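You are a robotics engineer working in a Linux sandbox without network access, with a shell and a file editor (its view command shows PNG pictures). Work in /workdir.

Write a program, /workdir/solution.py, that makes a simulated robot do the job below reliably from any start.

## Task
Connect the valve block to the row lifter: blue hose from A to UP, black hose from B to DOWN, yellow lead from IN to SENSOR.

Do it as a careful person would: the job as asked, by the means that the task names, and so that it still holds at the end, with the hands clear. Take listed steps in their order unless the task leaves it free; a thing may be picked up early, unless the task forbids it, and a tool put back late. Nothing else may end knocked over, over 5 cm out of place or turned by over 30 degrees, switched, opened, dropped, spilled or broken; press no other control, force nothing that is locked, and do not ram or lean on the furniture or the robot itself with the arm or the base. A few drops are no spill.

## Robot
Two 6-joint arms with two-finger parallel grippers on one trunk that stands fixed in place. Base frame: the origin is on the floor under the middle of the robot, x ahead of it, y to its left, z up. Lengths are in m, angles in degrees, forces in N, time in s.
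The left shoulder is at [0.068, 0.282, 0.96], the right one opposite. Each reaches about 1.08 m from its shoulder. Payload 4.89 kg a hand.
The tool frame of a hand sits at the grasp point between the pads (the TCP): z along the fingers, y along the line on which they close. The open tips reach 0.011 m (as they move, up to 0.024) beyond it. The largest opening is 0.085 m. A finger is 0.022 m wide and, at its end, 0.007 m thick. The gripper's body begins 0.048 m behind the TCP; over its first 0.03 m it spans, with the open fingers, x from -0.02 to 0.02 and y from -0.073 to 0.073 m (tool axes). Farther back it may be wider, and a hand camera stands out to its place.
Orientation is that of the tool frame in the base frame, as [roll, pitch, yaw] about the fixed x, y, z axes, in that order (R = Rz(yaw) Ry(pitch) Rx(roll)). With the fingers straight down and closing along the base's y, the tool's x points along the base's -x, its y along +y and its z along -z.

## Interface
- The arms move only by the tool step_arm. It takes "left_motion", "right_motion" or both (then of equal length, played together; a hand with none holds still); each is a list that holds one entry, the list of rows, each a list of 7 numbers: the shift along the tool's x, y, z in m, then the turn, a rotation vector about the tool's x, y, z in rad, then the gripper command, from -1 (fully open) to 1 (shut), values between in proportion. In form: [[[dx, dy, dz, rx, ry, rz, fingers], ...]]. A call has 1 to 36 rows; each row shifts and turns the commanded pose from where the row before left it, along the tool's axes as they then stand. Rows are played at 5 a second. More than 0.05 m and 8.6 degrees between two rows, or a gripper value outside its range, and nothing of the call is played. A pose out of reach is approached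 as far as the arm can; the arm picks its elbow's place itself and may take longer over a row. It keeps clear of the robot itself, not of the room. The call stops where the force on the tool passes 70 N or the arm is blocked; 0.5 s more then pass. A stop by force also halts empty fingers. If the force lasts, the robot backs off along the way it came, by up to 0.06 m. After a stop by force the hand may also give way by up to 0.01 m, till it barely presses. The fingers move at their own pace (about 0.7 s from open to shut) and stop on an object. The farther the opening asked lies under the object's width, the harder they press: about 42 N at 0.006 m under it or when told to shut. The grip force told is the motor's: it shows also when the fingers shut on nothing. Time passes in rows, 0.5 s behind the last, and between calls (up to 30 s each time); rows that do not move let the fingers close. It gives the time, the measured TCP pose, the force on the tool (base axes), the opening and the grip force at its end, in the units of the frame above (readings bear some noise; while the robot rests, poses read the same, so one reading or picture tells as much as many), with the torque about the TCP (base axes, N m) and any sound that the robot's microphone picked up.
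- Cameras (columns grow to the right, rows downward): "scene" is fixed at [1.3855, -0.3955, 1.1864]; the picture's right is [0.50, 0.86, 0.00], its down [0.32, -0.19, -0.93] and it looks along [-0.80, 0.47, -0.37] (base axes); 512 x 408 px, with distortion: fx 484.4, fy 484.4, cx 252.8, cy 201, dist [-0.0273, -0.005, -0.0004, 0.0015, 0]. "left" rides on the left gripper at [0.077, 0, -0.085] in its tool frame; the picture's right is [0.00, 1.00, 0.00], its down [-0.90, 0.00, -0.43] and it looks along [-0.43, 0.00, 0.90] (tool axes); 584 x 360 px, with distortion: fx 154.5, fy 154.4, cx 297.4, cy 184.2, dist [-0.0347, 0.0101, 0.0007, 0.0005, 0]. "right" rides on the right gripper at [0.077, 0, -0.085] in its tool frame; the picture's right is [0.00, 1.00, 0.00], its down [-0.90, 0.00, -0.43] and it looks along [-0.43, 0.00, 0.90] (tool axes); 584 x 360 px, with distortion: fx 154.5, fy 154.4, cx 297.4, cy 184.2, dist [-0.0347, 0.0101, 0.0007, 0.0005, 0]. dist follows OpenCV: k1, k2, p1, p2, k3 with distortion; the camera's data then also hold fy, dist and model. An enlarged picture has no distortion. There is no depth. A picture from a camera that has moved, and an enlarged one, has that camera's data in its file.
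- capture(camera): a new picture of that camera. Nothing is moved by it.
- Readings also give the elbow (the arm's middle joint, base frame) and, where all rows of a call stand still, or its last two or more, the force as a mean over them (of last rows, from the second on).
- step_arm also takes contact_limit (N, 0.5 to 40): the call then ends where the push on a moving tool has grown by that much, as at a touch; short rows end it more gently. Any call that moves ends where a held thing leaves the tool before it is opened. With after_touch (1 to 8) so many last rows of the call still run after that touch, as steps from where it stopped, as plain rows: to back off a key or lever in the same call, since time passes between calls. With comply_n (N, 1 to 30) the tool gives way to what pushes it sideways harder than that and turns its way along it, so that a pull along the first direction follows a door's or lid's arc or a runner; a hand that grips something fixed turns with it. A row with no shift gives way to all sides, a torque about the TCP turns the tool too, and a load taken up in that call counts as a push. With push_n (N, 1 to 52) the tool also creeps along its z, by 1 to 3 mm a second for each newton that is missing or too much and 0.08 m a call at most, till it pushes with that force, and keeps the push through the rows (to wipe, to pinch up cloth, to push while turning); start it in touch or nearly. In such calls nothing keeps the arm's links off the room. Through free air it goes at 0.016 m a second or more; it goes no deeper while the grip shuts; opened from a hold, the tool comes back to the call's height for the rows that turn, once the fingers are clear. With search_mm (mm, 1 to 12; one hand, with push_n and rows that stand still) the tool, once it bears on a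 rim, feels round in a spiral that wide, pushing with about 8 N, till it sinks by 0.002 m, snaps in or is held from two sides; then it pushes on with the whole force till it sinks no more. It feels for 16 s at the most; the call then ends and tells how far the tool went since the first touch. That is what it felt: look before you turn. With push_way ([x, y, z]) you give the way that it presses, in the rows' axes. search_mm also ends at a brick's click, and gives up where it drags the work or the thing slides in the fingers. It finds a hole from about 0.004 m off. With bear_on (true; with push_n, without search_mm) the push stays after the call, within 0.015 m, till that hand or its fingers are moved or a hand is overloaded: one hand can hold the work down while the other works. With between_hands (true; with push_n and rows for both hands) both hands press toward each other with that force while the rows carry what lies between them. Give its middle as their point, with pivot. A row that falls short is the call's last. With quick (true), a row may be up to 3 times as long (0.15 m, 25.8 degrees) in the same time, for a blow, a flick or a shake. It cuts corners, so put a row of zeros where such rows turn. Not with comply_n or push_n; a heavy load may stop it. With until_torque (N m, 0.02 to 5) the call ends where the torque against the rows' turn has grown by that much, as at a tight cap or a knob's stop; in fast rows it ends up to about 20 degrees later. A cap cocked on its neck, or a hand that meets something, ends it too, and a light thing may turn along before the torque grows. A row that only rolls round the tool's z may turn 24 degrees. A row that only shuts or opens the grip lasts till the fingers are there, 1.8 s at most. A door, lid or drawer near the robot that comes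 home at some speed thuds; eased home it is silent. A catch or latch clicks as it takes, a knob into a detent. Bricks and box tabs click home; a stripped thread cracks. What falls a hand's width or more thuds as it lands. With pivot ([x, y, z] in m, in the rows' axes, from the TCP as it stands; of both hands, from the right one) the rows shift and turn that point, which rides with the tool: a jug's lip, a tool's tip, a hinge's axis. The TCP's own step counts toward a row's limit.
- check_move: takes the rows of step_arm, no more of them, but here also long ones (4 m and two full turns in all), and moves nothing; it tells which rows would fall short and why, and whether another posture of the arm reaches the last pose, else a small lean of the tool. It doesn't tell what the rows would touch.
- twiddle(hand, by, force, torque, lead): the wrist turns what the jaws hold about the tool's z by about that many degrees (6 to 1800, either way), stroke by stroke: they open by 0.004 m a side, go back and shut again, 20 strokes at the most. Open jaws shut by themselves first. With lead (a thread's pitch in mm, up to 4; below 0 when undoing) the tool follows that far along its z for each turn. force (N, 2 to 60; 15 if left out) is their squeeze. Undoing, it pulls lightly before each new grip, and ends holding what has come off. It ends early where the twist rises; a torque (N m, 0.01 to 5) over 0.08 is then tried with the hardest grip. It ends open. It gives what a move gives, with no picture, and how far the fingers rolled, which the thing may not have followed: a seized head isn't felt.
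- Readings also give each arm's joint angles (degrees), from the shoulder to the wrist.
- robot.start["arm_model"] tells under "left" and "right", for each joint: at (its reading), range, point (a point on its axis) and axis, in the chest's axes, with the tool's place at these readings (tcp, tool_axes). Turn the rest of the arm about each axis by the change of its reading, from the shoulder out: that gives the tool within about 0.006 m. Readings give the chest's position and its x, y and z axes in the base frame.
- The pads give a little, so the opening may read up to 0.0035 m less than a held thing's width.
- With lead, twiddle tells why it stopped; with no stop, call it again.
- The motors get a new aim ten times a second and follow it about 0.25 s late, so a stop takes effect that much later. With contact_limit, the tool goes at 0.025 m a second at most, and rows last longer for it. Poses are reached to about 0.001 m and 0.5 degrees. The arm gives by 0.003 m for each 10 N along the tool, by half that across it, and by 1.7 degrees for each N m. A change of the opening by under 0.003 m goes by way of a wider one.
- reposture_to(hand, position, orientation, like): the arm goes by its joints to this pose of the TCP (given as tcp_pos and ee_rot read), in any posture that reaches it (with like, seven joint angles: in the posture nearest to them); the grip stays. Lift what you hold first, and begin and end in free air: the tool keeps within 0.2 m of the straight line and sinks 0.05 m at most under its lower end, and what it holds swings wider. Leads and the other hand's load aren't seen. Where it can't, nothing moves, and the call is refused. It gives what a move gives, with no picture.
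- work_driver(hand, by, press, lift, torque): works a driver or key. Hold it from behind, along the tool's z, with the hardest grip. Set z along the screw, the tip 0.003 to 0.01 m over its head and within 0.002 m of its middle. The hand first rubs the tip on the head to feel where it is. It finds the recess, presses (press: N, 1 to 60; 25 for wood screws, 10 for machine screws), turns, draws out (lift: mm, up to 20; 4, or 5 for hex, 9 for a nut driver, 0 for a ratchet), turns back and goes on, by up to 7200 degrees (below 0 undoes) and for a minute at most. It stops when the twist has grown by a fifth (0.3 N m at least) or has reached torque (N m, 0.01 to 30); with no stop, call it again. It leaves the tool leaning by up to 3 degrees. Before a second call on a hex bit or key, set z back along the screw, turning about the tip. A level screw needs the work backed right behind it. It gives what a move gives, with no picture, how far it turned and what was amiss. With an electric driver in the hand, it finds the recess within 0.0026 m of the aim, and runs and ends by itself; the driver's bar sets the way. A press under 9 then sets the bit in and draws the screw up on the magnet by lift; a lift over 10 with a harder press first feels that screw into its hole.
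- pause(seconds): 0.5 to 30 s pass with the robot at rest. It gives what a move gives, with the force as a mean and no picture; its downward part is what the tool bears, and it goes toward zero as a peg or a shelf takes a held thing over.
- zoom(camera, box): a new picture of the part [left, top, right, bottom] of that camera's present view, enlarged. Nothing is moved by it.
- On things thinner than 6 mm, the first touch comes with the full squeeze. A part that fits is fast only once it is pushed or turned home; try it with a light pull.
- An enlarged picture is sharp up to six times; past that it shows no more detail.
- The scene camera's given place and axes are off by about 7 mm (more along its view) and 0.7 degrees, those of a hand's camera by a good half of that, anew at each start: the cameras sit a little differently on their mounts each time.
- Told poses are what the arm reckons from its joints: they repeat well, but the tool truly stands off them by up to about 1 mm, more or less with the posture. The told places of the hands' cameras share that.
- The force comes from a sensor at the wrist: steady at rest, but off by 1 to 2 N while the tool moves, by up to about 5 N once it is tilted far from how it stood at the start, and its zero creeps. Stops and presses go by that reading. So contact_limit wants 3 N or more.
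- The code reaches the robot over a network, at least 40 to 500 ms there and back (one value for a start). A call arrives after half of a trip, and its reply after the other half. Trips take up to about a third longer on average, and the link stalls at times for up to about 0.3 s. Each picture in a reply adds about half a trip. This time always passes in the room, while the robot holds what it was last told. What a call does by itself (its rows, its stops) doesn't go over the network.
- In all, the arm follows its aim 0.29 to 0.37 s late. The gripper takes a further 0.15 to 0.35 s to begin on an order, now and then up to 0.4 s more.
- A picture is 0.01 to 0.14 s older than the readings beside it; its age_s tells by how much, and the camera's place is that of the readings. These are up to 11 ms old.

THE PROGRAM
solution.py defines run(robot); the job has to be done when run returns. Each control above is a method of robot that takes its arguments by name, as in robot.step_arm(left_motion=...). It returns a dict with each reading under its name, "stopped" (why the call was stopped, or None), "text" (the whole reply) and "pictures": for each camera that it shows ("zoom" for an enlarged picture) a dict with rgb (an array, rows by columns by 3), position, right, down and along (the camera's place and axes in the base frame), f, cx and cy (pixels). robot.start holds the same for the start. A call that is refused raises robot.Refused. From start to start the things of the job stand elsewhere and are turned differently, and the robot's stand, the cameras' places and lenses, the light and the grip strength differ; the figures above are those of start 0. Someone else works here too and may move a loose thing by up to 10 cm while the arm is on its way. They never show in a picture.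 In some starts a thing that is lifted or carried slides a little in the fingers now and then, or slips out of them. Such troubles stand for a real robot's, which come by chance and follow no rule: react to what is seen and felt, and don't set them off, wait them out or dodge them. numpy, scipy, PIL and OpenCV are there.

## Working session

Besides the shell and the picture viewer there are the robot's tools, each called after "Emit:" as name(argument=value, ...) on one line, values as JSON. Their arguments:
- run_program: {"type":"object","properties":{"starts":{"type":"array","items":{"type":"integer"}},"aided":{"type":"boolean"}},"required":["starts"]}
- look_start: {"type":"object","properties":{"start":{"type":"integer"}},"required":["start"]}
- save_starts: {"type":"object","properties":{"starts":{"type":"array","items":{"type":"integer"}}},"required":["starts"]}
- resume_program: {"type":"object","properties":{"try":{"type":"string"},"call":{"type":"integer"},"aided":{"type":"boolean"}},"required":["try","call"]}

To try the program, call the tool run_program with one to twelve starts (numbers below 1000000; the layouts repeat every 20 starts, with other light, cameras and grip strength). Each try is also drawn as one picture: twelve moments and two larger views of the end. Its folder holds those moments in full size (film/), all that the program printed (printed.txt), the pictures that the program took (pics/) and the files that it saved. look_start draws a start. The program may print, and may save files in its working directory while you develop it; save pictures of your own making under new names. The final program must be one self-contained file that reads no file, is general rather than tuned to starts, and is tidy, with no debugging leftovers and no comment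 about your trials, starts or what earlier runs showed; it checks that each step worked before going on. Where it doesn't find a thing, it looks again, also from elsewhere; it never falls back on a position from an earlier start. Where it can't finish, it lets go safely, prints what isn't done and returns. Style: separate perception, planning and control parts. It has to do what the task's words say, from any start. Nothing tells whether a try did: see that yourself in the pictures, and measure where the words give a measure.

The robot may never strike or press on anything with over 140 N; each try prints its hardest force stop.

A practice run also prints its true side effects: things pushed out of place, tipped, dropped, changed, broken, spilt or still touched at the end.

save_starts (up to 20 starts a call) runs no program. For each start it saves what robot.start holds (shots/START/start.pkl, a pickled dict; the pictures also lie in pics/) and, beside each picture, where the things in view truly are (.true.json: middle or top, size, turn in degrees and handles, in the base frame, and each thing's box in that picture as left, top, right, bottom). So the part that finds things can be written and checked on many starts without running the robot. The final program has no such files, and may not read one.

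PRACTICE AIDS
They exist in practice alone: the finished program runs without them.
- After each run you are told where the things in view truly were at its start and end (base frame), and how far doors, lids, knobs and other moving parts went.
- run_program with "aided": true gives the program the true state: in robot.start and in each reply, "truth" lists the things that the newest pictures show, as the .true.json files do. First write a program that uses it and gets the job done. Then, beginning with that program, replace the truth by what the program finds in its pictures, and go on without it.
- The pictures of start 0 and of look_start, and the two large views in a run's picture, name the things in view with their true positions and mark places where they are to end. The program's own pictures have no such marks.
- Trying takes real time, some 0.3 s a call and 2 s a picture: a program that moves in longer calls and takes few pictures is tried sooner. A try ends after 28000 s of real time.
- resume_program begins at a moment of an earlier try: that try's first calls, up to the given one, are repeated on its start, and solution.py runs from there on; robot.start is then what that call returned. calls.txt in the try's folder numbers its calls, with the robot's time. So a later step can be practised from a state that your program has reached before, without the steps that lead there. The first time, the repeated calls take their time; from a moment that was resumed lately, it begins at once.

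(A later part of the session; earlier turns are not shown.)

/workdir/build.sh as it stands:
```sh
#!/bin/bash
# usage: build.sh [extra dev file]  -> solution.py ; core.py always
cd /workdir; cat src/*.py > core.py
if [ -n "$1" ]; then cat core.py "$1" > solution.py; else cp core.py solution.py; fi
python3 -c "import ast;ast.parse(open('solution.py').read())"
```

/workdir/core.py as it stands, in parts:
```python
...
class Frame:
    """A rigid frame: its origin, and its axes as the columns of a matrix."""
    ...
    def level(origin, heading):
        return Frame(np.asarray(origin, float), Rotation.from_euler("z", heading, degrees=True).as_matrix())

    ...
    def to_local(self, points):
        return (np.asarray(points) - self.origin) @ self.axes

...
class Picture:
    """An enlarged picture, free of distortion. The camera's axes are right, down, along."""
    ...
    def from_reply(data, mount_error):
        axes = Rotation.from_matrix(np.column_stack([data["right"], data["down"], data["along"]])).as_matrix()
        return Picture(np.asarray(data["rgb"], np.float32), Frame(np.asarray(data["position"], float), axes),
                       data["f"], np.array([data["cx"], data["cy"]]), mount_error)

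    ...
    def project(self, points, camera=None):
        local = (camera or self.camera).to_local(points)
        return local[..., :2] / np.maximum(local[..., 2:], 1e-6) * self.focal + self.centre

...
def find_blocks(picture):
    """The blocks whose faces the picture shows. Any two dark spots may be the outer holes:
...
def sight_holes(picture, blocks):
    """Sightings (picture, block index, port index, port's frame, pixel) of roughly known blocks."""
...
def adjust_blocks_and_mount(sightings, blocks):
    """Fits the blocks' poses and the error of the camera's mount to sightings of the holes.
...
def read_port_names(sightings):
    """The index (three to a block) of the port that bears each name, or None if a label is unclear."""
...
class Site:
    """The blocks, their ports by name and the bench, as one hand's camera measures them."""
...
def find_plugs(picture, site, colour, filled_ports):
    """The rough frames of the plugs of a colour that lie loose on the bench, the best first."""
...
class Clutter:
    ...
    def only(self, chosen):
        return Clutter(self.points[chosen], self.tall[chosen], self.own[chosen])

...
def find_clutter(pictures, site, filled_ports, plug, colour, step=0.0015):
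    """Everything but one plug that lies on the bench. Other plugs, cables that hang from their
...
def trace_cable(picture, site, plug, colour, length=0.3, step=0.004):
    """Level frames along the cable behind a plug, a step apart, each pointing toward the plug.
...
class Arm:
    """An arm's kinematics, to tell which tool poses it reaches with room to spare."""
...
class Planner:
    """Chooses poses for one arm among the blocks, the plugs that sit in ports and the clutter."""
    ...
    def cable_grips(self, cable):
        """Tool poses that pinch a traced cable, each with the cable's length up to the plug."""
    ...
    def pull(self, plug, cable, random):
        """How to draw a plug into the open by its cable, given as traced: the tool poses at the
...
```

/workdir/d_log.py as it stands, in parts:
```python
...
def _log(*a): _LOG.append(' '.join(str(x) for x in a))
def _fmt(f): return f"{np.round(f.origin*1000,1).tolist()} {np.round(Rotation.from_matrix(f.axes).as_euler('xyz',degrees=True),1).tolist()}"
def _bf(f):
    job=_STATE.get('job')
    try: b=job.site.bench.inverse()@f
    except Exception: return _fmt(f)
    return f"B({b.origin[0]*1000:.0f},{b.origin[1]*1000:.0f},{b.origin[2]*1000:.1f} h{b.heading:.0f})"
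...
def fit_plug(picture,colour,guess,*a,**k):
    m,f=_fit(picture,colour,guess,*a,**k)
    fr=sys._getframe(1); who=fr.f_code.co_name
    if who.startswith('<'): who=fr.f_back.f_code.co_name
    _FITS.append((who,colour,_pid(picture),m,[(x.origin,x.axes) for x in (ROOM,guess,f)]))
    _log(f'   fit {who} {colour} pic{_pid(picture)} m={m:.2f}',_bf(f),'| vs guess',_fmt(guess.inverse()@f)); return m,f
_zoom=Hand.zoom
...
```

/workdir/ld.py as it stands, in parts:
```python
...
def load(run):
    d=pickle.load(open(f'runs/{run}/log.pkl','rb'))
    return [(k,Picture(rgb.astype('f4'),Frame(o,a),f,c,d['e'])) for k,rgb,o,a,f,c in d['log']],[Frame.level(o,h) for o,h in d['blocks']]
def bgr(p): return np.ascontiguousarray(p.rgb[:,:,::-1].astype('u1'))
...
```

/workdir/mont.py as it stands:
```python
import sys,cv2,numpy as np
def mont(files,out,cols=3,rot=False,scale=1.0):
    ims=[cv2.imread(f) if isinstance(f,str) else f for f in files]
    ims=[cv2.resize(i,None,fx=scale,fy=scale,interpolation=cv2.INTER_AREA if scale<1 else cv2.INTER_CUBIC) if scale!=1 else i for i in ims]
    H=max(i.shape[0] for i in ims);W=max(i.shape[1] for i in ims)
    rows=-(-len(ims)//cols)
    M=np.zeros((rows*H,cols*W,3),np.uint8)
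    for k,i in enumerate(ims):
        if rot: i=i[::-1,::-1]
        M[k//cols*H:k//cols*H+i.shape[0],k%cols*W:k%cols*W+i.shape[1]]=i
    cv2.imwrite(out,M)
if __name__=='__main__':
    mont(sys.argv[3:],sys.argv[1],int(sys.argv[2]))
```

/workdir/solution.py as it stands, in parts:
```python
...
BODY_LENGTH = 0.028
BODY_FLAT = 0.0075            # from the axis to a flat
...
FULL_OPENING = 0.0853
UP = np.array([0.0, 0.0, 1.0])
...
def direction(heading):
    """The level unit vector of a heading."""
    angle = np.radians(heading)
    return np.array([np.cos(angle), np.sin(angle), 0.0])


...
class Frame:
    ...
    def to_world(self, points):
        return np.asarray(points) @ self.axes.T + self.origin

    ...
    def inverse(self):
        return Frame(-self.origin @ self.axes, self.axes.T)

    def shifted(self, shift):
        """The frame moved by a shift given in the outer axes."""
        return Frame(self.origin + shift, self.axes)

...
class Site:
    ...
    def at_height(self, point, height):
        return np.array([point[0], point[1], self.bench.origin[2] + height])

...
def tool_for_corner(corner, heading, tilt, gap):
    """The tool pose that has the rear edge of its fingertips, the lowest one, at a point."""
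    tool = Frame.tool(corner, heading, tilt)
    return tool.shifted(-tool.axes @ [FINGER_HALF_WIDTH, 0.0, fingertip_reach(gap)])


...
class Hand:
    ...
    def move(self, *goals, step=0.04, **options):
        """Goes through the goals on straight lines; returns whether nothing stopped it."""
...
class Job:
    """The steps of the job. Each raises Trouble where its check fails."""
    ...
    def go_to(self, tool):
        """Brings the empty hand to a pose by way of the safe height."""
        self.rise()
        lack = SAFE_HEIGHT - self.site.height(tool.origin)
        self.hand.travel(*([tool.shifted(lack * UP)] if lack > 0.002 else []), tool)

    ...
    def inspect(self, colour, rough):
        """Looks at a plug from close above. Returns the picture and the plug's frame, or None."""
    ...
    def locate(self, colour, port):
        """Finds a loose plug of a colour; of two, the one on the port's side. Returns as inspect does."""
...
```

```bash
cd /workdir && ls; ls -d */ | head -50; cat ld.py t2.py t6.py sm.py; find . -maxdepth 2 -name '*013*'
```

```text
__pycache__
build.sh
core.py
core_v2.py
d_ins.py
d_log.py
d_map.py
d_survey.py
dev.py
ld.py
mont.py
pics
runs
shots
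sm.py
solution.py
src
src_v1
src_v2
start0
t1.py
t10.py
t11.py
t2.py
t3.py
t4.py
t5.py
t6.py
t7.py
t8.py
t9.py
v
__pycache__/
pics/
runs/
shots/
src/
src_v1/
src_v2/
start0/
v/
from core import *
import pickle
from mont import mont
def load(run):
    d=pickle.load(open(f'runs/{run}/log.pkl','rb'))
    return [(k,Picture(rgb.astype('f4'),Frame(o,a),f,c,d['e'])) for k,rgb,o,a,f,c in d['log']],[Frame.level(o,h) for o,h in d['blocks']]
def bgr(p): return np.ascontiguousarray(p.rgb[:,:,::-1].astype('u1'))
W=Frame(np.zeros(3),np.eye(3))
def draw(im,p,plug,colour,col=(0,0,255),k=1):
    pts,_,w=plug_edges(plug_solids(colour),plug.to_local(p.camera.origin))
    for q in p.project(plug.to_world(pts)): cv2.circle(im,(int(((q[0]+.5)*k-.5)*8),int(((q[1]+.5)*k-.5)*8)),4,col,-1,cv2.LINE_AA,3)
    return im
def truth(s):
    import json
    T={}
    for c in ['scene','left','right']:
        for t in json.load(open(f'shots/{s%20}/pics/000_{c}.true.json'))['things']:
            if 'plug' in t['name']: T[tuple(t['centre'])]=t
    return list(T.values())
def loadlog(run):
    d=pickle.load(open(f'runs/{run}/log.pkl','rb'))
    pics=[Picture((rgb if rgb.ndim==3 else cv2.imdecode(rgb,1)).astype('f4'),Frame(o,a),f,c,e) for rgb,o,a,f,c,e in d['pics']]
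    fits=[(w,c,i,m,[Frame(*x) for x in fr]) for w,c,i,m,fr in d['fits']]
    sites={k:Site([Frame.level(o,h) for o,h in b],pi) for k,(b,pi) in d['sites'].items()}
    return pics,fits,sites
from ld import *
import json
def runname(s): return f'{"008" if s<10 else "009"}_start{s}'
def ortho(pics,site,step=0.0014,h=0.004):
    xs=np.arange(0.2,-0.3,-step); ys=np.arange(0.48,-0.48,-step)
    P=site.bench.to_world(np.stack(np.broadcast_arrays(xs[:,None],ys[None,:],h),-1))
    best=np.full(P.shape[:2],9.0); out=np.zeros(P.shape,'f4')
    for p in pics:
        d=np.linalg.norm(P[...,:2]-p.camera.origin[:2],axis=-1)+9*~p.covers(P)
        m=d<best; out[m]=p.sample(P,p.rgb)[m]; best[m]=d[m]
    return np.ascontiguousarray(out[...,::-1].astype('u1'))
def px(site,P,step=0.0014):
    l=site.bench.to_local(P); return (int((0.48-l[1])/step),int((0.2-l[0])/step))
if __name__=='__main__':
  ims=[]
  for s in range(20):
    pics,_,sites=loadlog(runname(s)); site=sites['right']
    im=ortho(pics[:3],site)
    T={}
    for c in ['scene','left','right']:
        for t in json.load(open(f'shots/{s}/pics/000_{c}.true.json'))['things']: T[t['name']+str(t['centre'])]=t
    line=f'{s:2d} bench {np.round(site.bench.origin,3)} {site.bench.heading:.0f} '
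    for t in T.values():
        l=site.bench.to_local(t['centre'])
        if 'chart' in t['name']:
            F=Frame.level(t['centre'],t['yaw']); sx,sy,_=t['size']
            cs=[F.to_world([a*sx/2,b*sy/2,0]) for a,b in((-1,-1),(1,-1),(1,1),(-1,1))]
            cv2.polylines(im,[np.array([px(site,c) for c in cs])],True,(0,0,255),1)
            line+=f'chart {np.round(l[:2],3)} {t["yaw"]+90-site.bench.heading:.0f} '
        if 'cartridge' in t['name']: line+=f'cart {np.round(l[:2],2)} '
    for t in T.values():
        l=site.bench.to_local(t['centre'])
        if 'plug' in t['name']: line+=f'{t["name"][:3]}({l[0]*1000:.0f},{l[1]*1000:.0f}) '
    for n,p in site.ports.items():
        cv2.circle(im,px(site,p.origin),3,(0,255,0),-1)
    cv2.putText(im,str(s),(10,30),0,1,(0,0,255),2)
    print(line); ims.append(im)
  mont(ims[:10],'v/a.png',2); mont(ims[10:],'v/b.png',2)
from t2 import *
ims=[]
def add(run,ids):
    pics,fits,sites=loadlog(run)
    for i in ids:
        im=bgr(pics[i])[::-1,::-1].copy(); cv2.putText(im,f'{run[4:]} {i}',(5,20),0,.6,(0,0,255),2); ims.append(im)
import sys
for a in sys.argv[2:]:
    r,i=a.split(':'); add(r.replace('s','_start'),[int(x) for x in i.split(',')])
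mont(ims,'v/a.png',int(sys.argv[1]),scale=0.8 if len(ims)>4 else 1)
import sys,re
for run in sys.argv[1:]:
    print('==',run)
    out=[]
    for l in open(f'runs/{run}/log.txt'):
        l=l.rstrip()
        if l.startswith('PLUG_IN'): out.append('\n'+l[8:].replace("'",""))
        elif l.startswith('!!'): out.append('!!'+l[3:60])
        elif l.startswith(('PULL_FREE','CHANGE_HANDS','LAY_DOWN','PUSH_AGAIN','FOLLOW','CHECK_ALL')): out.append(l.split()[0])
        elif '-> push_home' in l:
            m=re.search(r'\(np.float64\((.*?)\), (\w+)',l); out.append(f'push({float(m[1])*1000:.1f},{m[2][0]})' if m else l)
        elif '-> depth' in l: out.append('d'+l[11:].replace('  ',' '))
        elif 'plan grasp' in l:
            m=re.findall(r'=(-?[\d.]+)',l); out.append('g'+(','.join(m) if m!=['15.0','0.0','0.0','0.008','0.0015'] else '') if m else 'gNone')
        elif 'stopped' in l: out.append('STOP@'+l.split()[0][2:])
        elif l.startswith('real'): out.append('\n'+l)
    print(' '.join(out))
./runs/013_start15
./runs/013_start16
./runs/013_start14
./runs/013_start10
./runs/013_start23
./runs/013_start18
./runs/013_start32
./runs/013_start9
./runs/013_start2
./runs/013_start19
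./runs/013_start0
./runs/013_start17
```

```bash
cd /workdir && ls runs/013_start9 runs/013_start9/pics | head -100; cat runs/013_start9/printed.txt; tail -30 runs/013_start9/calls.txt; python3 sm.py 013_start0 013_start2 013_start15 013_start17 013_start32; free -m; df -h /workdir | tail -1
```

```text
runs/013_start9:
calls.txt
film
film.png
pics
printed.txt
solution.py

runs/013_start9/pics:
000_left.json
000_left.png
000_right.json
000_right.png
000_scene.json
000_scene.png
004_zoom.json
004_zoom.png
008_zoom.json
008_zoom.png
012_zoom.json
012_zoom.png
014_zoom.json
014_zoom.png
017_zoom.json
017_zoom.png
021_zoom.json
021_zoom.png
025_zoom.json
025_zoom.png
028_zoom.json
028_zoom.png
030_zoom.json
030_zoom.png
035_zoom.json
035_zoom.png
039_zoom.json
039_zoom.png
042_zoom.json
042_zoom.png
046_zoom.json
046_zoom.png
049_zoom.json
049_zoom.png
066_zoom.json
066_zoom.png
070_zoom.json
070_zoom.png
074_zoom.json
074_zoom.png
078_zoom.json
078_zoom.png
081_zoom.json
081_zoom.png
084_zoom.json
084_zoom.png
091_zoom.json
091_zoom.png
111_zoom.json
111_zoom.png
116_zoom.json
116_zoom.png
119_zoom.json
119_zoom.png
122_zoom.json
122_zoom.png
131_zoom.json
131_zoom.png
134_zoom.json
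134_zoom.png
137_zoom.json
137_zoom.png
153_zoom.json
153_zoom.png
155_zoom.json
155_zoom.png
158_zoom.json
158_zoom.png
163_zoom.json
163_zoom.png
181_zoom.json
181_zoom.png
185_zoom.json
185_zoom.png
187_zoom.json
187_zoom.png
191_zoom.json
191_zoom.png
195_zoom.json
195_zoom.png
213_zoom.json
213_zoom.png
216_zoom.json
216_zoom.png
218_zoom.json
218_zoom.png
220_zoom.json
220_zoom.png
224_zoom.json
224_zoom.png
227_zoom.json
The blue plug for UP: the fingers hold no plug: they stand 2.5 mm apart
The blue plug for UP: the plug could not be carried to its place
The black plug for DOWN: neither the black plug nor its cable can be grasped
The black plug for DOWN: neither the black plug nor its cable can be grasped
The black plug for DOWN: neither the black plug nor its cable can be grasped
The black plug for DOWN: neither the black plug nor its cable can be grasped
The black plug for DOWN: neither the black plug nor its cable can be grasped
The black plug for DOWN: neither the black plug nor its cable can be grasped
The black plug for DOWN: neither the black plug nor its cable can be grasped
The black plug for DOWN: neither the black plug nor its cable can be grasped
224 472.8 s step_arm
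225 474.4 s step_arm
226 474.9 s zoom
227 477.5 s step_arm
228 479.2 s step_arm
229 479.6 s zoom
230 482.8 s step_arm
231 483.3 s zoom
232 485.8 s step_arm
233 486.2 s zoom
234 488.9 s step_arm
235 490.6 s step_arm
236 491.0 s zoom
237 494.3 s step_arm
238 496.0 s step_arm
239 496.4 s zoom
240 499.2 s step_arm
241 499.6 s zoom
242 502.3 s step_arm
243 504.0 s step_arm
244 504.4 s zoom
245 507.6 s step_arm
246 508.1 s zoom
247 510.9 s step_arm
248 511.4 s zoom
249 514.2 s step_arm
250 514.6 s zoom
251 517.7 s step_arm
252 519.4 s step_arm
253 520.3 s zoom
== 013_start0
g LAY_DOWN STOP@85.3 
[blue, A] g15.0,-12.0,0.0,0.008,0.0015 push(0.8,T) d[ 1.2 -0.1 -0.3] 
[blue, UP] g22.0,0.0,0.0,0.008,0.0015 push(1.7,T) d[ 1.2 -0.1 -0.1] 
[black, B] g push(1.4,T) d[ 0.8 0.1 -0.1] 
[black, DOWN] g push(1.1,T) d[1. 0.3 0.2] 
[yellow, IN] g15.0,24.0,0.0,0.008,0.0015 push(0.8,T) d[ 0.7 0.2 -0.2] 
[yellow, SENSOR] gNone PULL_FREE STOP@432.6 STOP@438.6 
[yellow, SENSOR] gNone PULL_FREE STOP@465.9 STOP@471.1 
[yellow, SENSOR] gNone PULL_FREE STOP@499.8 !!pull_free the fingers hold no cable: they stand 0.0 mm ap !!plug_in the fingers hold no cable: they stand 0.0 mm apar 
[yellow, SENSOR] gNone PULL_FREE STOP@532.8 
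[yellow, SENSOR] g push(1.4,T) d[ 1.  0.1 -0.2] CHECK_ALL d[ 1.  0.2 -0.3] d[ 0.6 0.2 -0.5] d[ 0.6 -0. -0.5] d[ 1. -0.1 -0.4] d[ 0.  0.3 -0.4] d[ 1.  0.1 -0.4] 
real 1504 from 14:28:03 cpu 89
== 013_start2
g LAY_DOWN g15.0,24.0,0.0,0.008,0.0015 LAY_DOWN 
[blue, A] g15.0,-12.0,0.0,0.004,0.0045 push(1.0,T) d[ 0.6 0.1 -0.7] 
[blue, UP] g15.0,24.0,0.0,0.008,0.0015 push(0.4,T) d[-0.1 0.2 -0.4] 
[black, B] g push(1.3,T) d[ 0.9 0.4 -0.8] 
[black, DOWN] g STOP@318.3 !!carry the fingers hold no plug: they stand 0.0 mm apart !!plug_in the fingers hold no plug: they stand 0.0 mm apart 
[black, DOWN] g push(1.3,T) d[ 0.9 0.1 -0.4] 
[yellow, IN] g15.0,0.0,0.0,0.004,0.0015 push(1.5,T) d[ 0.6 0.1 -0.9] 
[yellow, SENSOR] gNone PULL_FREE !!pull_free neither the yellow plug nor its cable can be gr !!plug_in neither the yellow plug nor its cable can be gras 
[yellow, SENSOR] gNone PULL_FREE !!pull_free neither the yellow plug nor its cable can be gr !!plug_in neither the yellow plug nor its cable can be gras 
[yellow, SENSOR] gNone PULL_FREE STOP@442.3 STOP@448.2 
[yellow, SENSOR] gNone PULL_FREE STOP@472.4 
[yellow, SENSOR] g push(0.9,T) d[ 0.5 -0. -0.6] CHECK_ALL d[ 0.5 0.1 -0.2] d[ 0.7 0.2 -0.8] d[ 0.6 0.2 -0.5] d[ 0.6 0.3 -0.8] d[ 0.  0.4 -0.6] d[ 1. -0. -0.6] 
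real 1441 from 14:28:43 cpu 91
== 013_start15
g LAY_DOWN g15.0,-12.0,0.0,0.008,0.0015 LAY_DOWN 
[blue, A] g push(1.8,T) d[ 1.1 -0.3 -0.5] 
[blue, UP] g push(2.2,T) d[ 1. -0.2 -0.4] 
[black, B] gNone PULL_FREE STOP@314.6 !!pull_free the fingers hold no cable: they stand 0.0 mm ap !!plug_in the fingers hold no cable: they stand 0.0 mm apar 
[black, B] g8.0,-24.0,0.005,0.008,0.0045 STOP@341.2 !!carry the fingers hold no plug: they stand 0.0 mm apart !!plug_in the fingers hold no plug: they stand 0.0 mm apart 
[black, B] g push(1.5,T) d[ 1.2 0.2 -0.9] 
[black, DOWN] g push(2.3,T) d[ 1.3 -0.2 -1. ] 
[yellow, IN] g30.0,0.0,0.005,0.004,0.0015 push(1.9,T) d[-0.1 0.2 0.1] 
[yellow, SENSOR] g push(2.1,T) d[ 0.8 -0. -0.9] CHECK_ALL d[ 0.7 -0.1 -0.8] d[ 0.7 -0. -0.3] d[ 1.1 0. -0.9] d[ 1.3 0.1 -1. ] d[ 0.9 0.1 -0.8] d[ 0.8 0.2 -0.6] 
real 1405 from 14:28:43 cpu 85
== 013_start17
g LAY_DOWN STOP@96.9 
[blue, A] g push(0.9,T) d[ 1.1 0.4 -0.7] 
[blue, UP] g push(0.4,T) d[ 1.3 0. -1.1] 
[black, B] g push(1.0,T) d[ 1.7 0.2 -1.1] 
[black, DOWN] g !!pick_up the fingers hold no plug: they stand 22.8 mm apar !!plug_in the fingers hold no plug: they stand 22.8 mm apar 
[black, DOWN] g !!pick_up the fingers hold no plug: they stand 23.2 mm apar !!plug_in the fingers hold no plug: they stand 23.2 mm apar 
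[black, DOWN] PULL_FREE STOP@362.3 
[black, DOWN] g8.0,0.0,0.0,0.004,0.0015 STOP@398.4 !!pick_up the fingers met something 5 mm before the grasp !!plug_in the fingers met something 5 mm before the grasp 
[black, DOWN] g8.0,0.0,0.0,0.004,0.0015 STOP@413.7 !!pick_up the fingers met something 8 mm before the grasp !!plug_in the fingers met something 8 mm before the grasp 
[black, DOWN] PULL_FREE STOP@435.8 
[black, DOWN] g8.0,0.0,0.0,0.008,0.0015 push(0.7,T) d[ 1. -0.2 -0.8] 
[yellow, IN] gNone PULL_FREE STOP@524.2 
[yellow, IN] g8.0,0.0,0.0,0.008,0.0045 !!pick_up the fingers hold no plug: they stand 12.0 mm apar !!plug_in the fingers hold no plug: they stand 12.0 mm apar 
[yellow, IN] g15.0,24.0,0.005,0.004,0.0045 !!pick_up the fingers hold no plug: they stand 11.2 mm apar !!plug_in the fingers hold no plug: they stand 11.2 mm apar 
[yellow, IN] PULL_FREE STOP@622.9 
[yellow, IN] g8.0,0.0,0.0,0.008,0.0045 push(0.1,T) d[ 0.2 0.1 -0.3] 
[yellow, SENSOR] g push(0.8,T) d[ 0.7 0.2 -0.5] CHECK_ALL d[ 0.8 0.1 -0.7] d[ 0.8 0.1 -0.4] d[ 1.2 0.2 -1. ] d[ 1.8 0.5 -1.3] d[ 0.7 0.4 -0.6] d[ 0.9 0.2 -0.5] 
real 1667 from 14:28:22 cpu 94
== 013_start32
g LAY_DOWN g LAY_DOWN 
[blue, A] g push(0.4,T) d[ 0.7 0.2 -0.5] 
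[blue, UP] gNone PULL_FREE STOP@227.3 
[blue, UP] g push(0.7,T) d[ 1.1 0.2 -0.7] 
[black, B] g push(0.6,T) d[ 1.4 0.3 -0.7] 
[black, DOWN] g8.0,0.0,0.0,0.008,0.0045 push(-0.0,T) d[ 0.7 0. -0.6] 
[yellow, IN] g push(0.9,T) d[ 1.1 0.1 -0.6] 
[yellow, SENSOR] g push(0.7,T) d[ 1.1 0.1 -0.4] CHECK_ALL d[ 0.9 0.3 -0.4] d[ 0.7 0.2 -0.1] d[ 0.9 0.2 -0.7] d[ 1.1 0.2 -0.9] d[ 0.7 0.1 -0.4] d[ 0.7 0. -0.5] 
real 1342 from 14:28:22 cpu 84
               total        used        free      shared  buff/cache   available
Mem:            3984         369        3105          13         737        3615
Swap:              0           0           0
/dev/vda        252G  3.8G   78G   5% /
```

```bash
cd /workdir && cat runs/013_start9/pics/253_zoom.json; ls runs/013_start9/pics | tail -32 | grep png; cat mont.py
```

```text
257_zoom.png
260_zoom.png
262_zoom.png
266_zoom.png
269_zoom.png
272_zoom.png
274_zoom.png
276_zoom.png
279_zoom.png
283_zoom.png
285_zoom.png
288_zoom.png
290_zoom.png
292_zoom.png
294_zoom.png
297_zoom.png
import sys,cv2,numpy as np
def mont(files,out,cols=3,rot=False,scale=1.0):
    ims=[cv2.imread(f) if isinstance(f,str) else f for f in files]
    ims=[cv2.resize(i,None,fx=scale,fy=scale,interpolation=cv2.INTER_AREA if scale<1 else cv2.INTER_CUBIC) if scale!=1 else i for i in ims]
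    H=max(i.shape[0] for i in ims);W=max(i.shape[1] for i in ims)
    rows=-(-len(ims)//cols)
    M=np.zeros((rows*H,cols*W,3),np.uint8)
    for k,i in enumerate(ims):
        if rot: i=i[::-1,::-1]
        M[k//cols*H:k//cols*H+i.shape[0],k%cols*W:k%cols*W+i.shape[1]]=i
    cv2.imwrite(out,M)
if __name__=='__main__':
    mont(sys.argv[3:],sys.argv[1],int(sys.argv[2]))cat: runs/013_start9/pics/253_zoom.json: No such file or directory
```

```bash
cd /workdir && cat runs/013_start9/pics/297_zoom.json; ls runs/013_start9/pics | grep png | tr '\n' ' '; grep -n zoom runs/013_start9/calls.txt | awk '{print $1}' | tr '\n' ' '
```

```text
{"position": [0.7682, -0.2108, 1.0201], "right": [-0.709, 0.7052, -0.0032], "down": [0.6375, 0.6429, 0.4246], "along": [0.3015, 0.2989, -0.9054], "f": 245.6, "cx": 288.2, "cy": 302.5, "age_s": 0.037}000_left.png 000_right.png 000_scene.png 004_zoom.png 008_zoom.png 012_zoom.png 014_zoom.png 017_zoom.png 021_zoom.png 025_zoom.png 028_zoom.png 030_zoom.png 035_zoom.png 039_zoom.png 042_zoom.png 046_zoom.png 049_zoom.png 066_zoom.png 070_zoom.png 074_zoom.png 078_zoom.png 081_zoom.png 084_zoom.png 091_zoom.png 111_zoom.png 116_zoom.png 119_zoom.png 122_zoom.png 131_zoom.png 134_zoom.png 137_zoom.png 153_zoom.png 155_zoom.png 158_zoom.png 163_zoom.png 181_zoom.png 185_zoom.png 187_zoom.png 191_zoom.png 195_zoom.png 213_zoom.png 216_zoom.png 218_zoom.png 220_zoom.png 224_zoom.png 227_zoom.png 230_zoom.png 232_zoom.png 234_zoom.png 238_zoom.png 240_zoom.png 243_zoom.png 246_zoom.png 248_zoom.png 252_zoom.png 255_zoom.png 257_zoom.png 260_zoom.png 262_zoom.png 266_zoom.png 269_zoom.png 272_zoom.png 274_zoom.png 276_zoom.png 279_zoom.png 283_zoom.png 285_zoom.png 288_zoom.png 290_zoom.png 292_zoom.png 294_zoom.png 297_zoom.png 3:3 6:6 9:9 11:11 13:13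 16:16 19:19 21:21 23:23 27:27 30:30 32:32 35:35 37:37 49:49 52:52 55:55 58:58 61:61 63:63 68:68 85:85 89:89 92:92 94:94 102:102 104:104 107:107 120:120 122:122 125:125 129:129 145:145 149:149 151:151 154:154 158:158 174:174 177:177 179:179 181:181 184:184 187:187 190:190 192:192 194:194 197:197 199:199 202:202 205:205 207:207 210:210 213:213 215:215 218:218 220:220 223:223 226:226 229:229 231:231 233:233 236:236 239:239 241:241 244:244 246:246 248:248 250:250 253:253 
```

```bash
cd /workdir && ./build.sh d_log.py && cat > raw.py <<'E'
from t2 import *
import glob,os
def rawpics(run,err=np.zeros(6)):
    out={}
    for f in sorted(glob.glob(f'runs/{run}/pics/*_zoom.json')):
        d=json.load(open(f)); d['rgb']=cv2.imread(f[:-4]+'png')[:,:,::-1]
        out[int(os.path.basename(f)[:3])]=Picture.from_reply(d,err)
    return out
def rawsite(run,n=10):
    f=f'runs/{run}/site.pkl'
    if not os.path.exists(f):
        P=list(rawpics(run).values())[:n]
        blocks=[]
        for p in P:
            for b in find_blocks(p):
                if all(np.linalg.norm(b.origin-o.origin)>0.1 for o in blocks): blocks.append(b)
        S=[s for p in P for s in sight_holes(p,blocks)]
        e,m,mis=adjust_blocks_and_mount(S,blocks); print(len(S),mis)
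        pickle.dump((e,[(b.origin,b.heading) for b in m],read_port_names(S)),open(f,'wb'))
    e,b,pi=pickle.load(open(f,'rb'))
    return e,Site([Frame.level(o,h) for o,h in b],pi)
def arm(s,side='right'): return Arm(pickle.load(open(f'shots/{s%20}/start.pkl','rb')),side)
def show(p,txt=''):
    im=bgr(p)[::-1,::-1].copy(); cv2.putText(im,str(txt),(5,20),0,.6,(0,0,255),2); return im
E
cat > t12.py <<'E'
from raw import *
e,site=rawsite('013_start9')
P=rawpics('013_start9',e)
mont([show(P[i],i) for i in (35,39,42,46,49,66,78,81,84,111,116,119,122,153,155,158,181,185,187,213)],'v/a.png',4,scale=0.7)
E
python3 t12.py
```

```text
30 0.00011301500601293168
```

View /workdir/v/a.png

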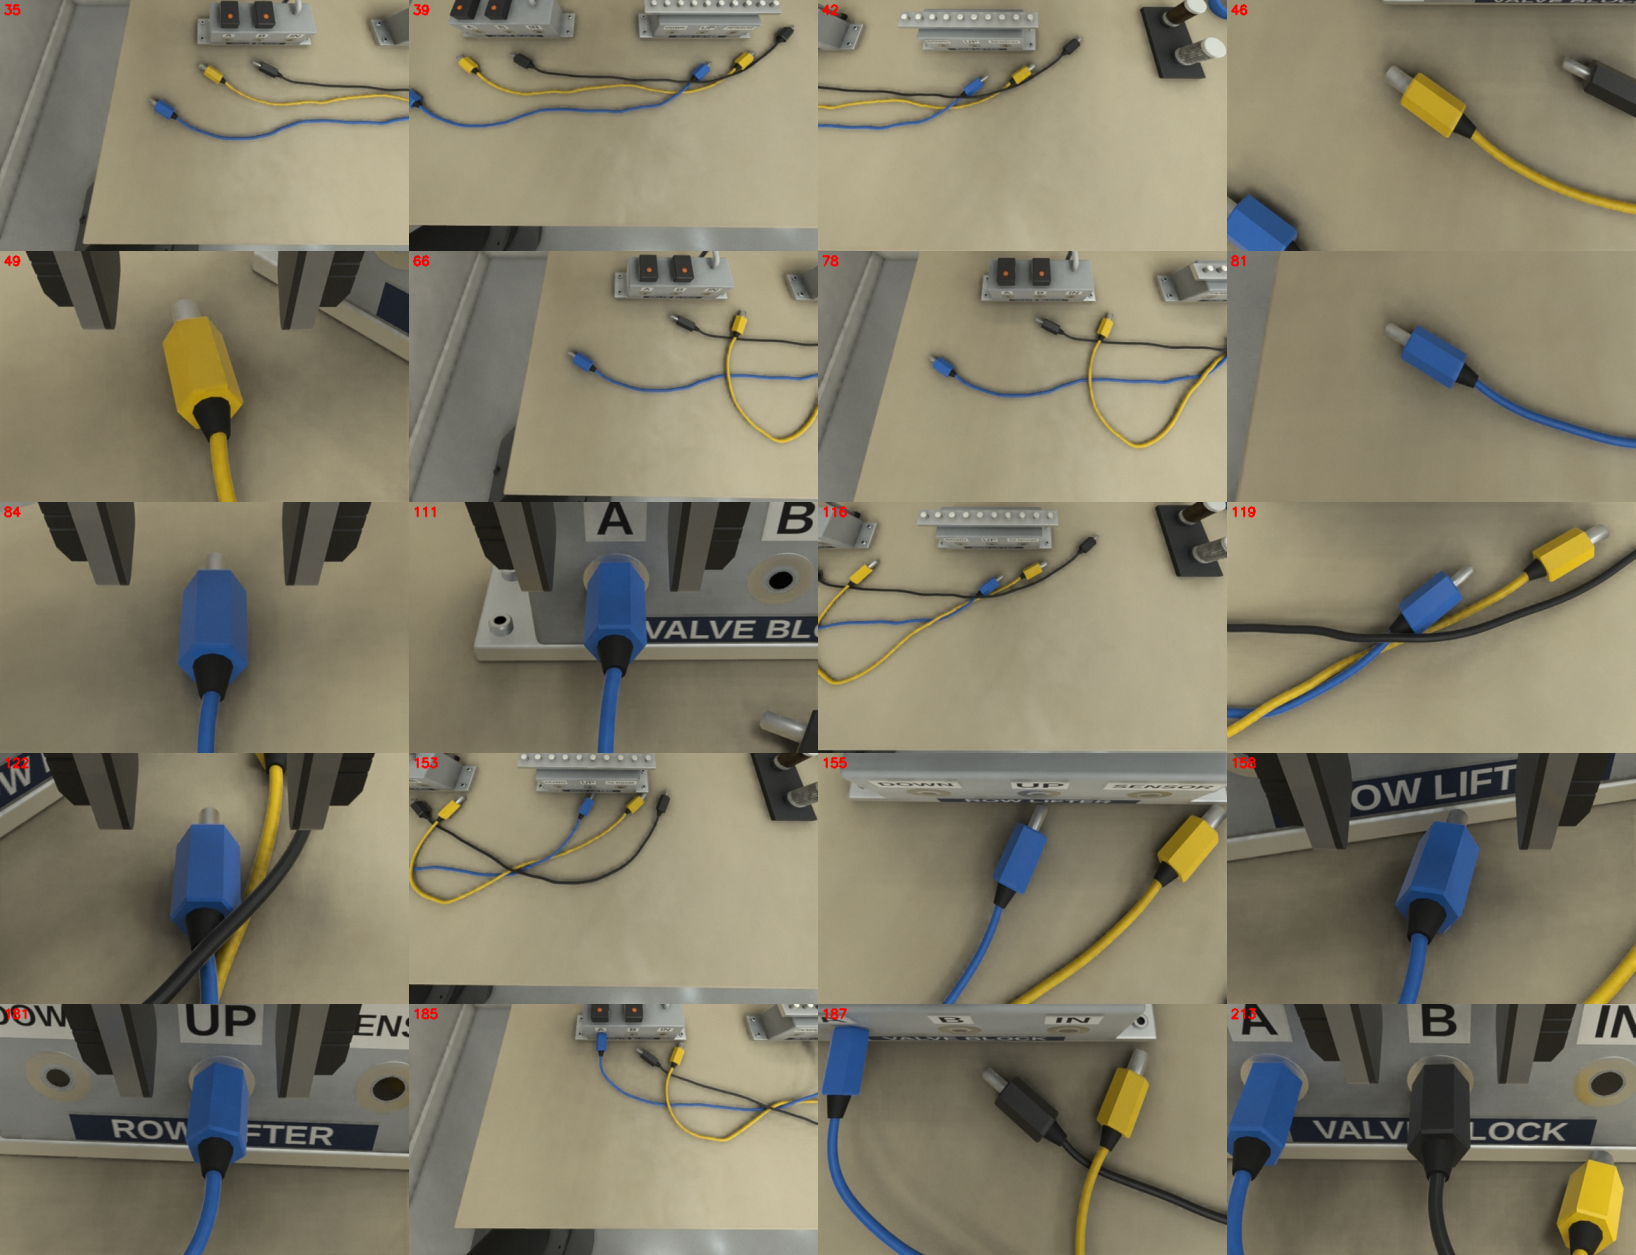

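```bash
cd /workdir && cat > t13.py <<'E'
from raw import *
import time
e,site=rawsite('013_start9')
P=rawpics('013_start9',e)
filled=[site.ports[n] for n in ('A','UP','B')]
A=arm(9)
ims=[]
for ci,ti in ((218,220),(227,230),(232,234),(240,243)):
    for k in (ci,ti):
        r=find_plugs(P[k],site,'black',filled); print(k,round(P[k].focal),[np.round(site.bench.to_local(x.origin),3) for x in r])
    r=find_plugs(P[ci],site,'black',filled)
    if not r: continue
    m,plug=fit_plug(P[ci],'black',r[0],[0.002, 0.002, 0.002, 0.12, 0.06, 0.08],[0.005, 0.005, 0.002, 0.2, 0.1, 0.2])
    p=P[ti]
    cable=trace_cable(p,site,plug,'black')
    cl=find_clutter([p],site,filled,plug,'black')
    pl=Planner(A,site,filled,cl)
    line=np.array([f.origin for f in cable])
    on=np.linalg.norm(cl.points[:,None,:2]-line[None,:,:2],axis=-1).min(1)<0.006
    ot=replace(pl,clutter=cl.only(~(on&cl.own)))
    G=list(ot.cable_grips(cable))
    print(m,len(cable),[round(l,3) for g,l in G], pl.pull(plug,cable,np.random.default_rng(0)) is not None)
    im=bgr(p); im=cv2.resize(im,None,fx=1.4,fy=1.4)
    for q,t in zip(p.project(ot.clutter.points)*1.4,ot.clutter.tall): cv2.circle(im,(int(q[0]),int(q[1])),0,(0,0,255) if t else (0,255,0),-1)
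    for q in p.project(line)*1.4: cv2.circle(im,(int(q[0]),int(q[1])),1,(255,0,255),-1)
    ims.append(im[::-1,::-1])
mont(ims,'v/a.png',2)
E
python3 t13.py
```

```text
218 577 [array([-0.036, -0.265,  0.008])]
220 241 [array([-0.035, -0.263,  0.008])]
0.5856673644119474 76 [] False
227 590 [array([-0.035, -0.263,  0.008])]
230 242 [array([-0.035, -0.263,  0.008])]
0.5865698921353991 76 [] False
232 280 [array([-0.035, -0.263,  0.008])]
234 584 [array([-0.034, -0.263,  0.008])]
0.4739185784280393 22 [] False
240 279 [array([-0.035, -0.262,  0.008])]
243 584 [array([-0.034, -0.266,  0.008])]
0.46772376107113656 21 [] False
```

View /workdir/v/a.png

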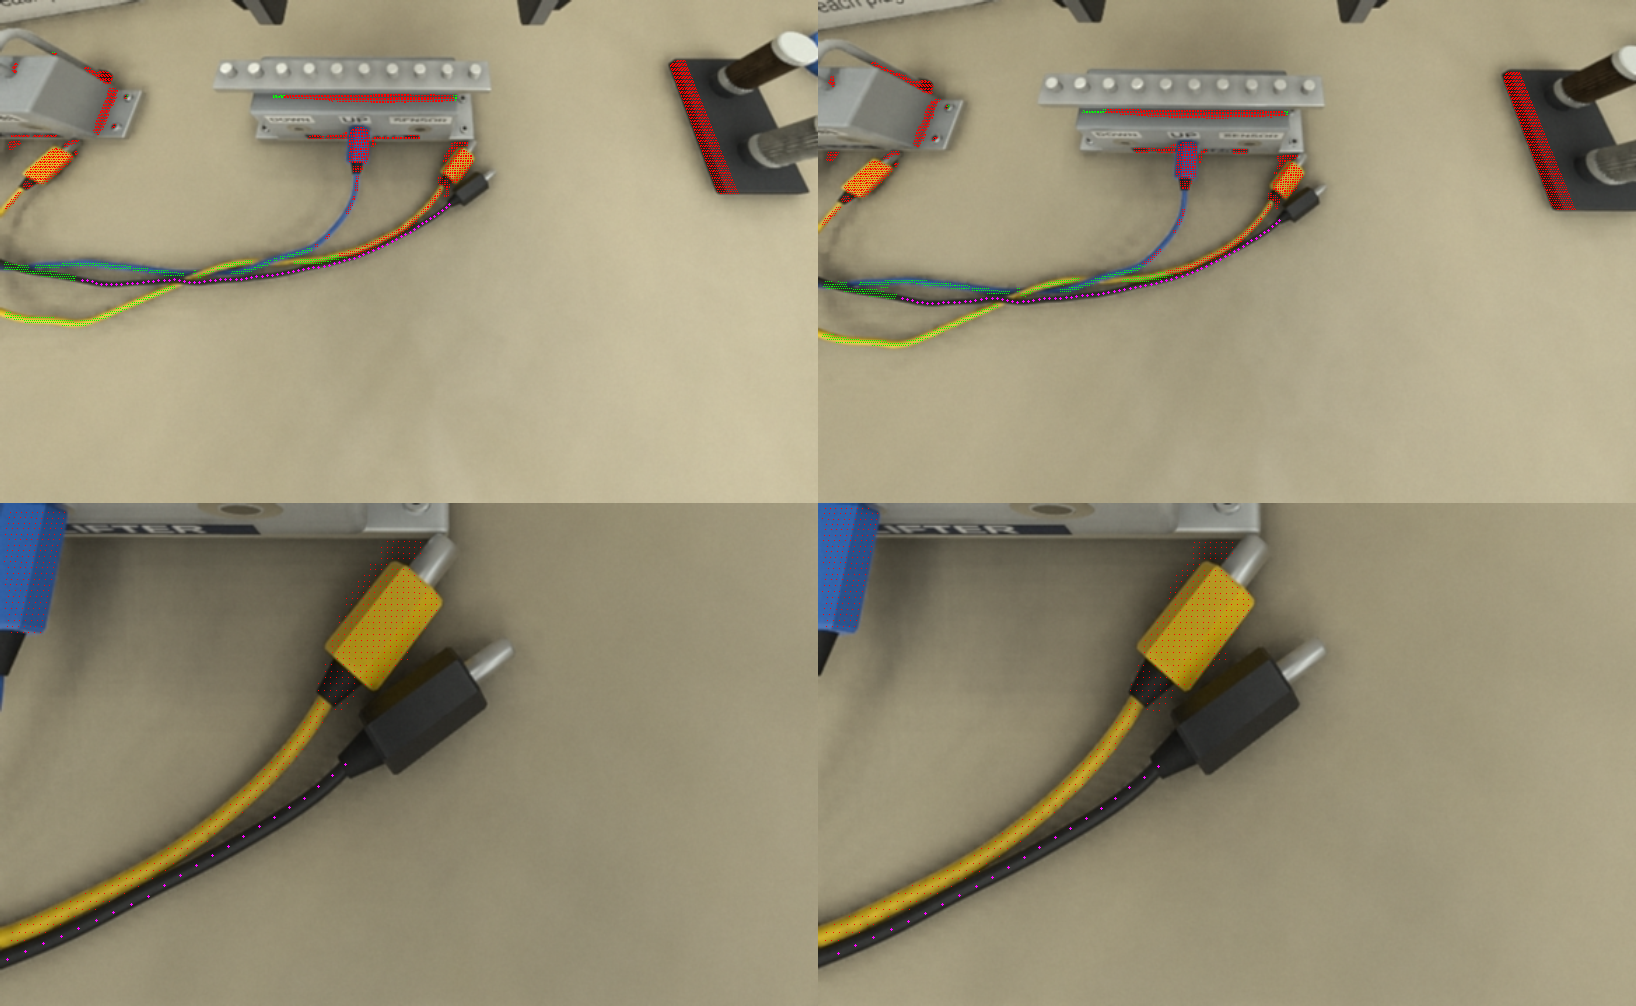

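```bash
cd /workdir && head -30 dev.py; head -30 d_ins.py; sed -n 176,190p runs/013_start9/calls.txt; python3 - <<'E'
import pickle
d=pickle.load(open('shots/9/start.pkl','rb')); print(d.keys()); print(d['text'][:3000])
E
```

```text
import numpy as np, pickle, cv2
from scipy.spatial.transform import Rotation as Rot
def pose(r,h):
    return np.array(r[h+'_tcp_pos']), Rot.from_euler('xyz', r[h+'_ee_rot'], degrees=True).as_matrix()
def toolR(heading, tilt):
    h=np.radians(heading); t=np.radians(tilt)
    d=np.array([np.cos(h),np.sin(h),0]); up=np.array([0,0,1.])
    z=d*np.sin(t)-up*np.cos(t); x=-d*np.cos(t)-up*np.sin(t)
    return np.stack([x,np.cross(z,x),z],1)
def rows_to(p0,R0,p1,R1,g,step=0.04,ang=8):
    rv=Rot.from_matrix(R0.T@R1).as_rotvec()
    n=int(max(1,np.ceil(np.linalg.norm(p1-p0)/step),np.ceil(np.degrees(np.linalg.norm(rv))/ang)))
    rows=[];R=R0
    for i in range(n):
        rows.append([*map(float,R.T@(p1-p0)/n),*map(float,rv/n),g]); R=R@Rot.from_rotvec(rv/n).as_matrix()
    return rows
def ray(p,u,v):
    if 'dist' in p:
        K=np.array([[p['f'],0,p['cx']],[0,p['fy'],p['cy']],[0,0,1]])
        x,y=cv2.undistortPoints(np.array([[[u,v]]],float),K,np.array(p['dist']))[0,0]
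    else: x,y=(u-p['cx'])/p['f'],(v-p['cy'])/p['f']
    d=p['right']*x+p['down']*y+p['along']; return p['position'],d/np.linalg.norm(d)
def tri(rays):
    A=sum(np.eye(3)-np.outer(d,d) for o,d in rays); b=sum((np.eye(3)-np.outer(d,d))@o for o,d in rays)
    X=np.linalg.solve(A,b); return X,[np.linalg.norm(np.cross(X-o,d)) for o,d in rays]
def proj(p,X):
    d=np.asarray(X)-p['position']; z=d@p['along']
    return np.stack([d@p['right']/z*p['f']+p['cx'],d@p['down']/z*p['f']+p['cy']],-1)

def run(robot):
    job=Job(robot); job.survey(); s=job.site; h=job.hand
    colour,name=('yellow','SENSOR') if abs(s.bench.origin[1]-0.071)<0.01 else ('black','DOWN')
    port=s.ports[name]; out=[]
    picture,plug=job.locate(colour,port)
    g=Grasp(15.0,0.0,0.0,0.033) if colour=='yellow' else Grasp(8.0,0.0,0.0,0.033)
    held=job.pick_up(colour,picture,plug,g)
    h.look(job.around(h.tool@held,0.01))
    job.carry(port,held)
    def st(tag):
        r=h.reply; p=port.to_local(h.tool.to_world(held.origin))*1000
        out.append(f"{tag} pos {np.round(p,1)} F {np.round(h.force@port.axes-f0,1)} T {np.round(np.array(r['right_torque'])@port.axes-t0,2)} ht {np.round(heading_and_tilt(h.tool),1)} gap {h.gap} {'STOP' if r['stopped'] else ''} {r.get('heard','')}")
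    h.look(job.around(h.tool@held,0.01))
    f0=h.force@port.axes; t0=np.array(h.reply['right_torque'])@port.axes
    for d in (-15,-13,-11,-9,-7,-5,-4,-3,-2,-1,0,1,2):
        h.move(tool_at_port(port,held,d/1000)); st(f'd={d}')
    for d in (-1,-2,-3,-4,-6,-10,-18):
        h.move(tool_at_port(port,held,d/1000)); st(f'back d={d}')
    for dy,dz,pitch,yaw in ((0,1,0,0),(0,-1,0,0),(1.5,0,0,0),(0,0,3,0),(0,0,-3,0),(0,0,0,3),(0,0,6,0),(0,0,-6,0),(0,2,0,0),(0,-2,0,0)):
        off=port.nudged([0,dy/1000,dz/1000,0,0,0])
        tip=Frame(np.array([0.008,0,0]),np.eye(3))
        wrong=held@tip@ROOM.nudged([0,0,0,0,np.radians(pitch),np.radians(yaw)])@tip.inverse()
        h.move(tool_at_port(off,wrong,-0.017),step=0.008)
        h.look(job.around(h.tool@held,0.01))
        out.append(f'--- {dy,dz,pitch,yaw}')
        if h.move(tool_at_port(off,wrong,-0.005),step=0.002,contact_limit=8.0):
            st(' mid'); h.move(tool_at_port(off,wrong,0.002),step=0.001,contact_limit=18.0)
        st(' end')
        h.move(tool_at_port(off,wrong,-0.018),step=0.002)
176 390.4 s step_arm
177 390.8 s zoom
178 393.6 s step_arm
179 394.0 s zoom
180 397.1 s step_arm
181 397.5 s zoom
182 400.4 s step_arm
183 402.1 s step_arm
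184 402.5 s zoom
185 405.1 s step_arm
186 406.8 s step_arm
187 407.3 s zoom
188 410.5 s step_arm
189 412.2 s step_arm
190 412.7 s zoom
dict_keys(['stopped', 'text', 't', 'left_tcp_pos', 'left_ee_rot', 'left_wrist_force', 'left_torque', 'left_finger_gap', 'left_gripper_force', 'left_joint angles', 'left_elbow', 'right_tcp_pos', 'right_ee_rot', 'right_wrist_force', 'right_torque', 'right_finger_gap', 'right_gripper_force', 'right_joint angles', 'right_elbow', 'chest position', 'chest axes', 'pictures', 'arm_model'])
t: 0.0
left_tcp_pos: [0.6101, 0.2502, 1.0901]
left_ee_rot: [-180.0, 0.0, 180.0]
left_wrist_force: [0.0, 0.0, 0.0]
left_torque: [0.0, 0.0, 0.0]
left_finger_gap: 0.0853
left_gripper_force: 0.1
left_joint angles: [3.7, 9.6, 0.0, 87.3, 96.9, 90.0, 3.7]
left_elbow: [0.1299, 0.4079, 1.379]
right_tcp_pos: [0.5128, -0.2244, 1.0867]
right_ee_rot: [180.0, -0.1, -180.0]
right_wrist_force: [0.0, 0.0, 0.0]
right_torque: [0.0, 0.0, 0.0]
right_finger_gap: 0.0853
right_gripper_force: 0.1
right_joint angles: [7.6, -1.7, 0.0, 99.9, 98.1, 90.0, 7.6]
right_elbow: [0.046, -0.4151, 1.3849]
chest position: [-0.0001, -0.0001, 0.9601]
chest axes: [[1.0, -0.0002, 0.0], [0.0002, 1.0, 0.0], [0.0, 0.0, 1.0]]
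```

```bash
cd /workdir && cat > mkres.py <<'E'
# usage: mkres.py RUN filled,names body.py  -> solution.py that takes up a resumed try
import sys,base64,subprocess
from raw import *
run,filled,body=sys.argv[1:4]
s=int(run.split('start')[1])
if os.path.exists(f'runs/{run}/log.pkl'):
    d=pickle.load(open(f'runs/{run}/log.pkl','rb')); e=d['pics'][-1][5]; b,pi=d['sites']['right']
else:
    rawsite(run); e,b,pi=pickle.load(open(f'runs/{run}/site.pkl','rb'))
st=pickle.load(open(f'shots/{s}/start.pkl','rb'))
for p in st['pictures'].values(): p['rgb']=np.zeros(p['rgb'].shape,'u1')
import zlib
blob=base64.b64encode(zlib.compress(pickle.dumps((st,e,b,pi)))).decode()
open('d_res.py','w').write(f'''
import base64,zlib,pickle
def resumed(robot):
    st,e,b,pi=pickle.loads(zlib.decompress(base64.b64decode("{blob}")))
    class R:
        start=st; Refused=robot.Refused
        def __getattr__(self,k): return getattr(robot,k)
    job=Job(R()); h=job.hand
    h.reply=robot.pause(seconds=0.5); h.aim=h.tool; h.mount_error=e; h.opening=min(h.gap,FULL_OPENING)
    job.site=Site([Frame.level(o,x) for o,x in b],pi); job.filled=set({[n for n in filled.split(",") if n]}); job.tried=set(job.filled)
    return job
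'''+open(body).read()+open('d_log.py').read())
subprocess.run(['./build.sh','d_res.py'])
E
cat > b_drag.py <<'E'
def run(robot):
    job=resumed(robot); _STATE['job']=job; h=job.hand; s=job.site
    picture,plug=job.locate('black',s.ports['DOWN'])
    for way,tilt,sink in ((-75,0.0,0.0),(60,10.0,0.0),(180,0.0,0.001),(-90,0.0,0.0015),(0,0,0.0)):
        middle=s.at_height(plug.to_world([-BODY_LENGTH/2,0,0]),2*BODY_FLAT)
        tool=tool_for_corner(middle-(0.011 if tilt==0 else 0.0)*direction(plug.heading),plug.heading,tilt,0.0)
        h.opening=0.0
        job.go_to(tool.shifted(0.015*UP))
        h.move(tool.shifted(-0.004*UP),step=0.002,contact_limit=3.5)
        h.move(h.aim.shifted(-sink*UP))
        _log('drag',way,tilt,sink,_bf(plug))
        for k in range(2):
            h.move(h.aim.shifted(0.02*direction(plug.heading+way)),step=0.005)
        h.move(h.aim.shifted(0.02*UP))
        before=plug
        picture,plug=job.inspect('black',plug.shifted(0.03*direction(plug.heading+way)))
        _log('moved',_fmt(before.inverse()@plug))
E
python3 mkres.py 013_start9 A,UP,B b_drag.py
```

```text
(no output)
```

Emit:
resume_program(try="013_start9", call=179)

```text
start 9: the program ran to its end; ended at 522 s after 57 calls; force stops 1, the hardest at 73 N; side effects: none; picture: runs/014_start9/film.png
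truly, at the start (base frame, m): blue air hose middle [0.568, -0.032, 0.723]; blue hose plug middle [0.412, 0.149, 0.727], turned 16.0 degrees; blue hose plug middle [0.775, -0.153, 0.728], turned -96.0 degrees; black air hose middle [0.728, -0.111, 0.726]; black hose plug middle [0.571, 0.074, 0.727], turned 18.0 degrees; black hose plug middle [0.938, -0.222, 0.727], turned -95.0 degrees; yellow sensor lead middle [0.645, -0.059, 0.722]; yellow lead plug middle [0.502, 0.133, 0.727], turned 12.0 degrees; yellow lead plug middle [0.842, -0.194, 0.727], turned -100.0 degrees; hook-up chart middle [0.806, 0.264, 0.853], turned -32.0 degrees
truly, at the end (base frame, m): blue air hose middle [0.62, -0.045, 0.734]; blue hose plug middle [0.545, 0.142, 0.758], turned -45.0 degrees; blue hose plug middle [0.807, -0.12, 0.758], turned -45.0 degrees; black air hose middle [0.639, -0.087, 0.729]; black hose plug middle [0.581, 0.107, 0.758], turned -45.0 degrees; black hose plug middle [0.838, -0.203, 0.727], turned -95.0 degrees; yellow sensor lead middle [0.653, -0.093, 0.727]; yellow lead plug middle [0.606, 0.065, 0.729], turned -63.0 degrees; yellow lead plug middle [0.861, -0.185, 0.727], turned -86.0 degrees; clogged cartridge middle [1.092, -0.315, 0.768], turned -45.0 degrees; new cartridge middle [1.046, -0.362, 0.768], turned -45.0 degrees; cartridge rack middle [1.069, -0.338, 0.732], turned -45.0 degrees; ring nut middle [1.21, -0.381, 0.729], turned -45.0 degrees; hook-up chart middle [0.806, 0.264, 0.853], turned -32.0 degrees
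```

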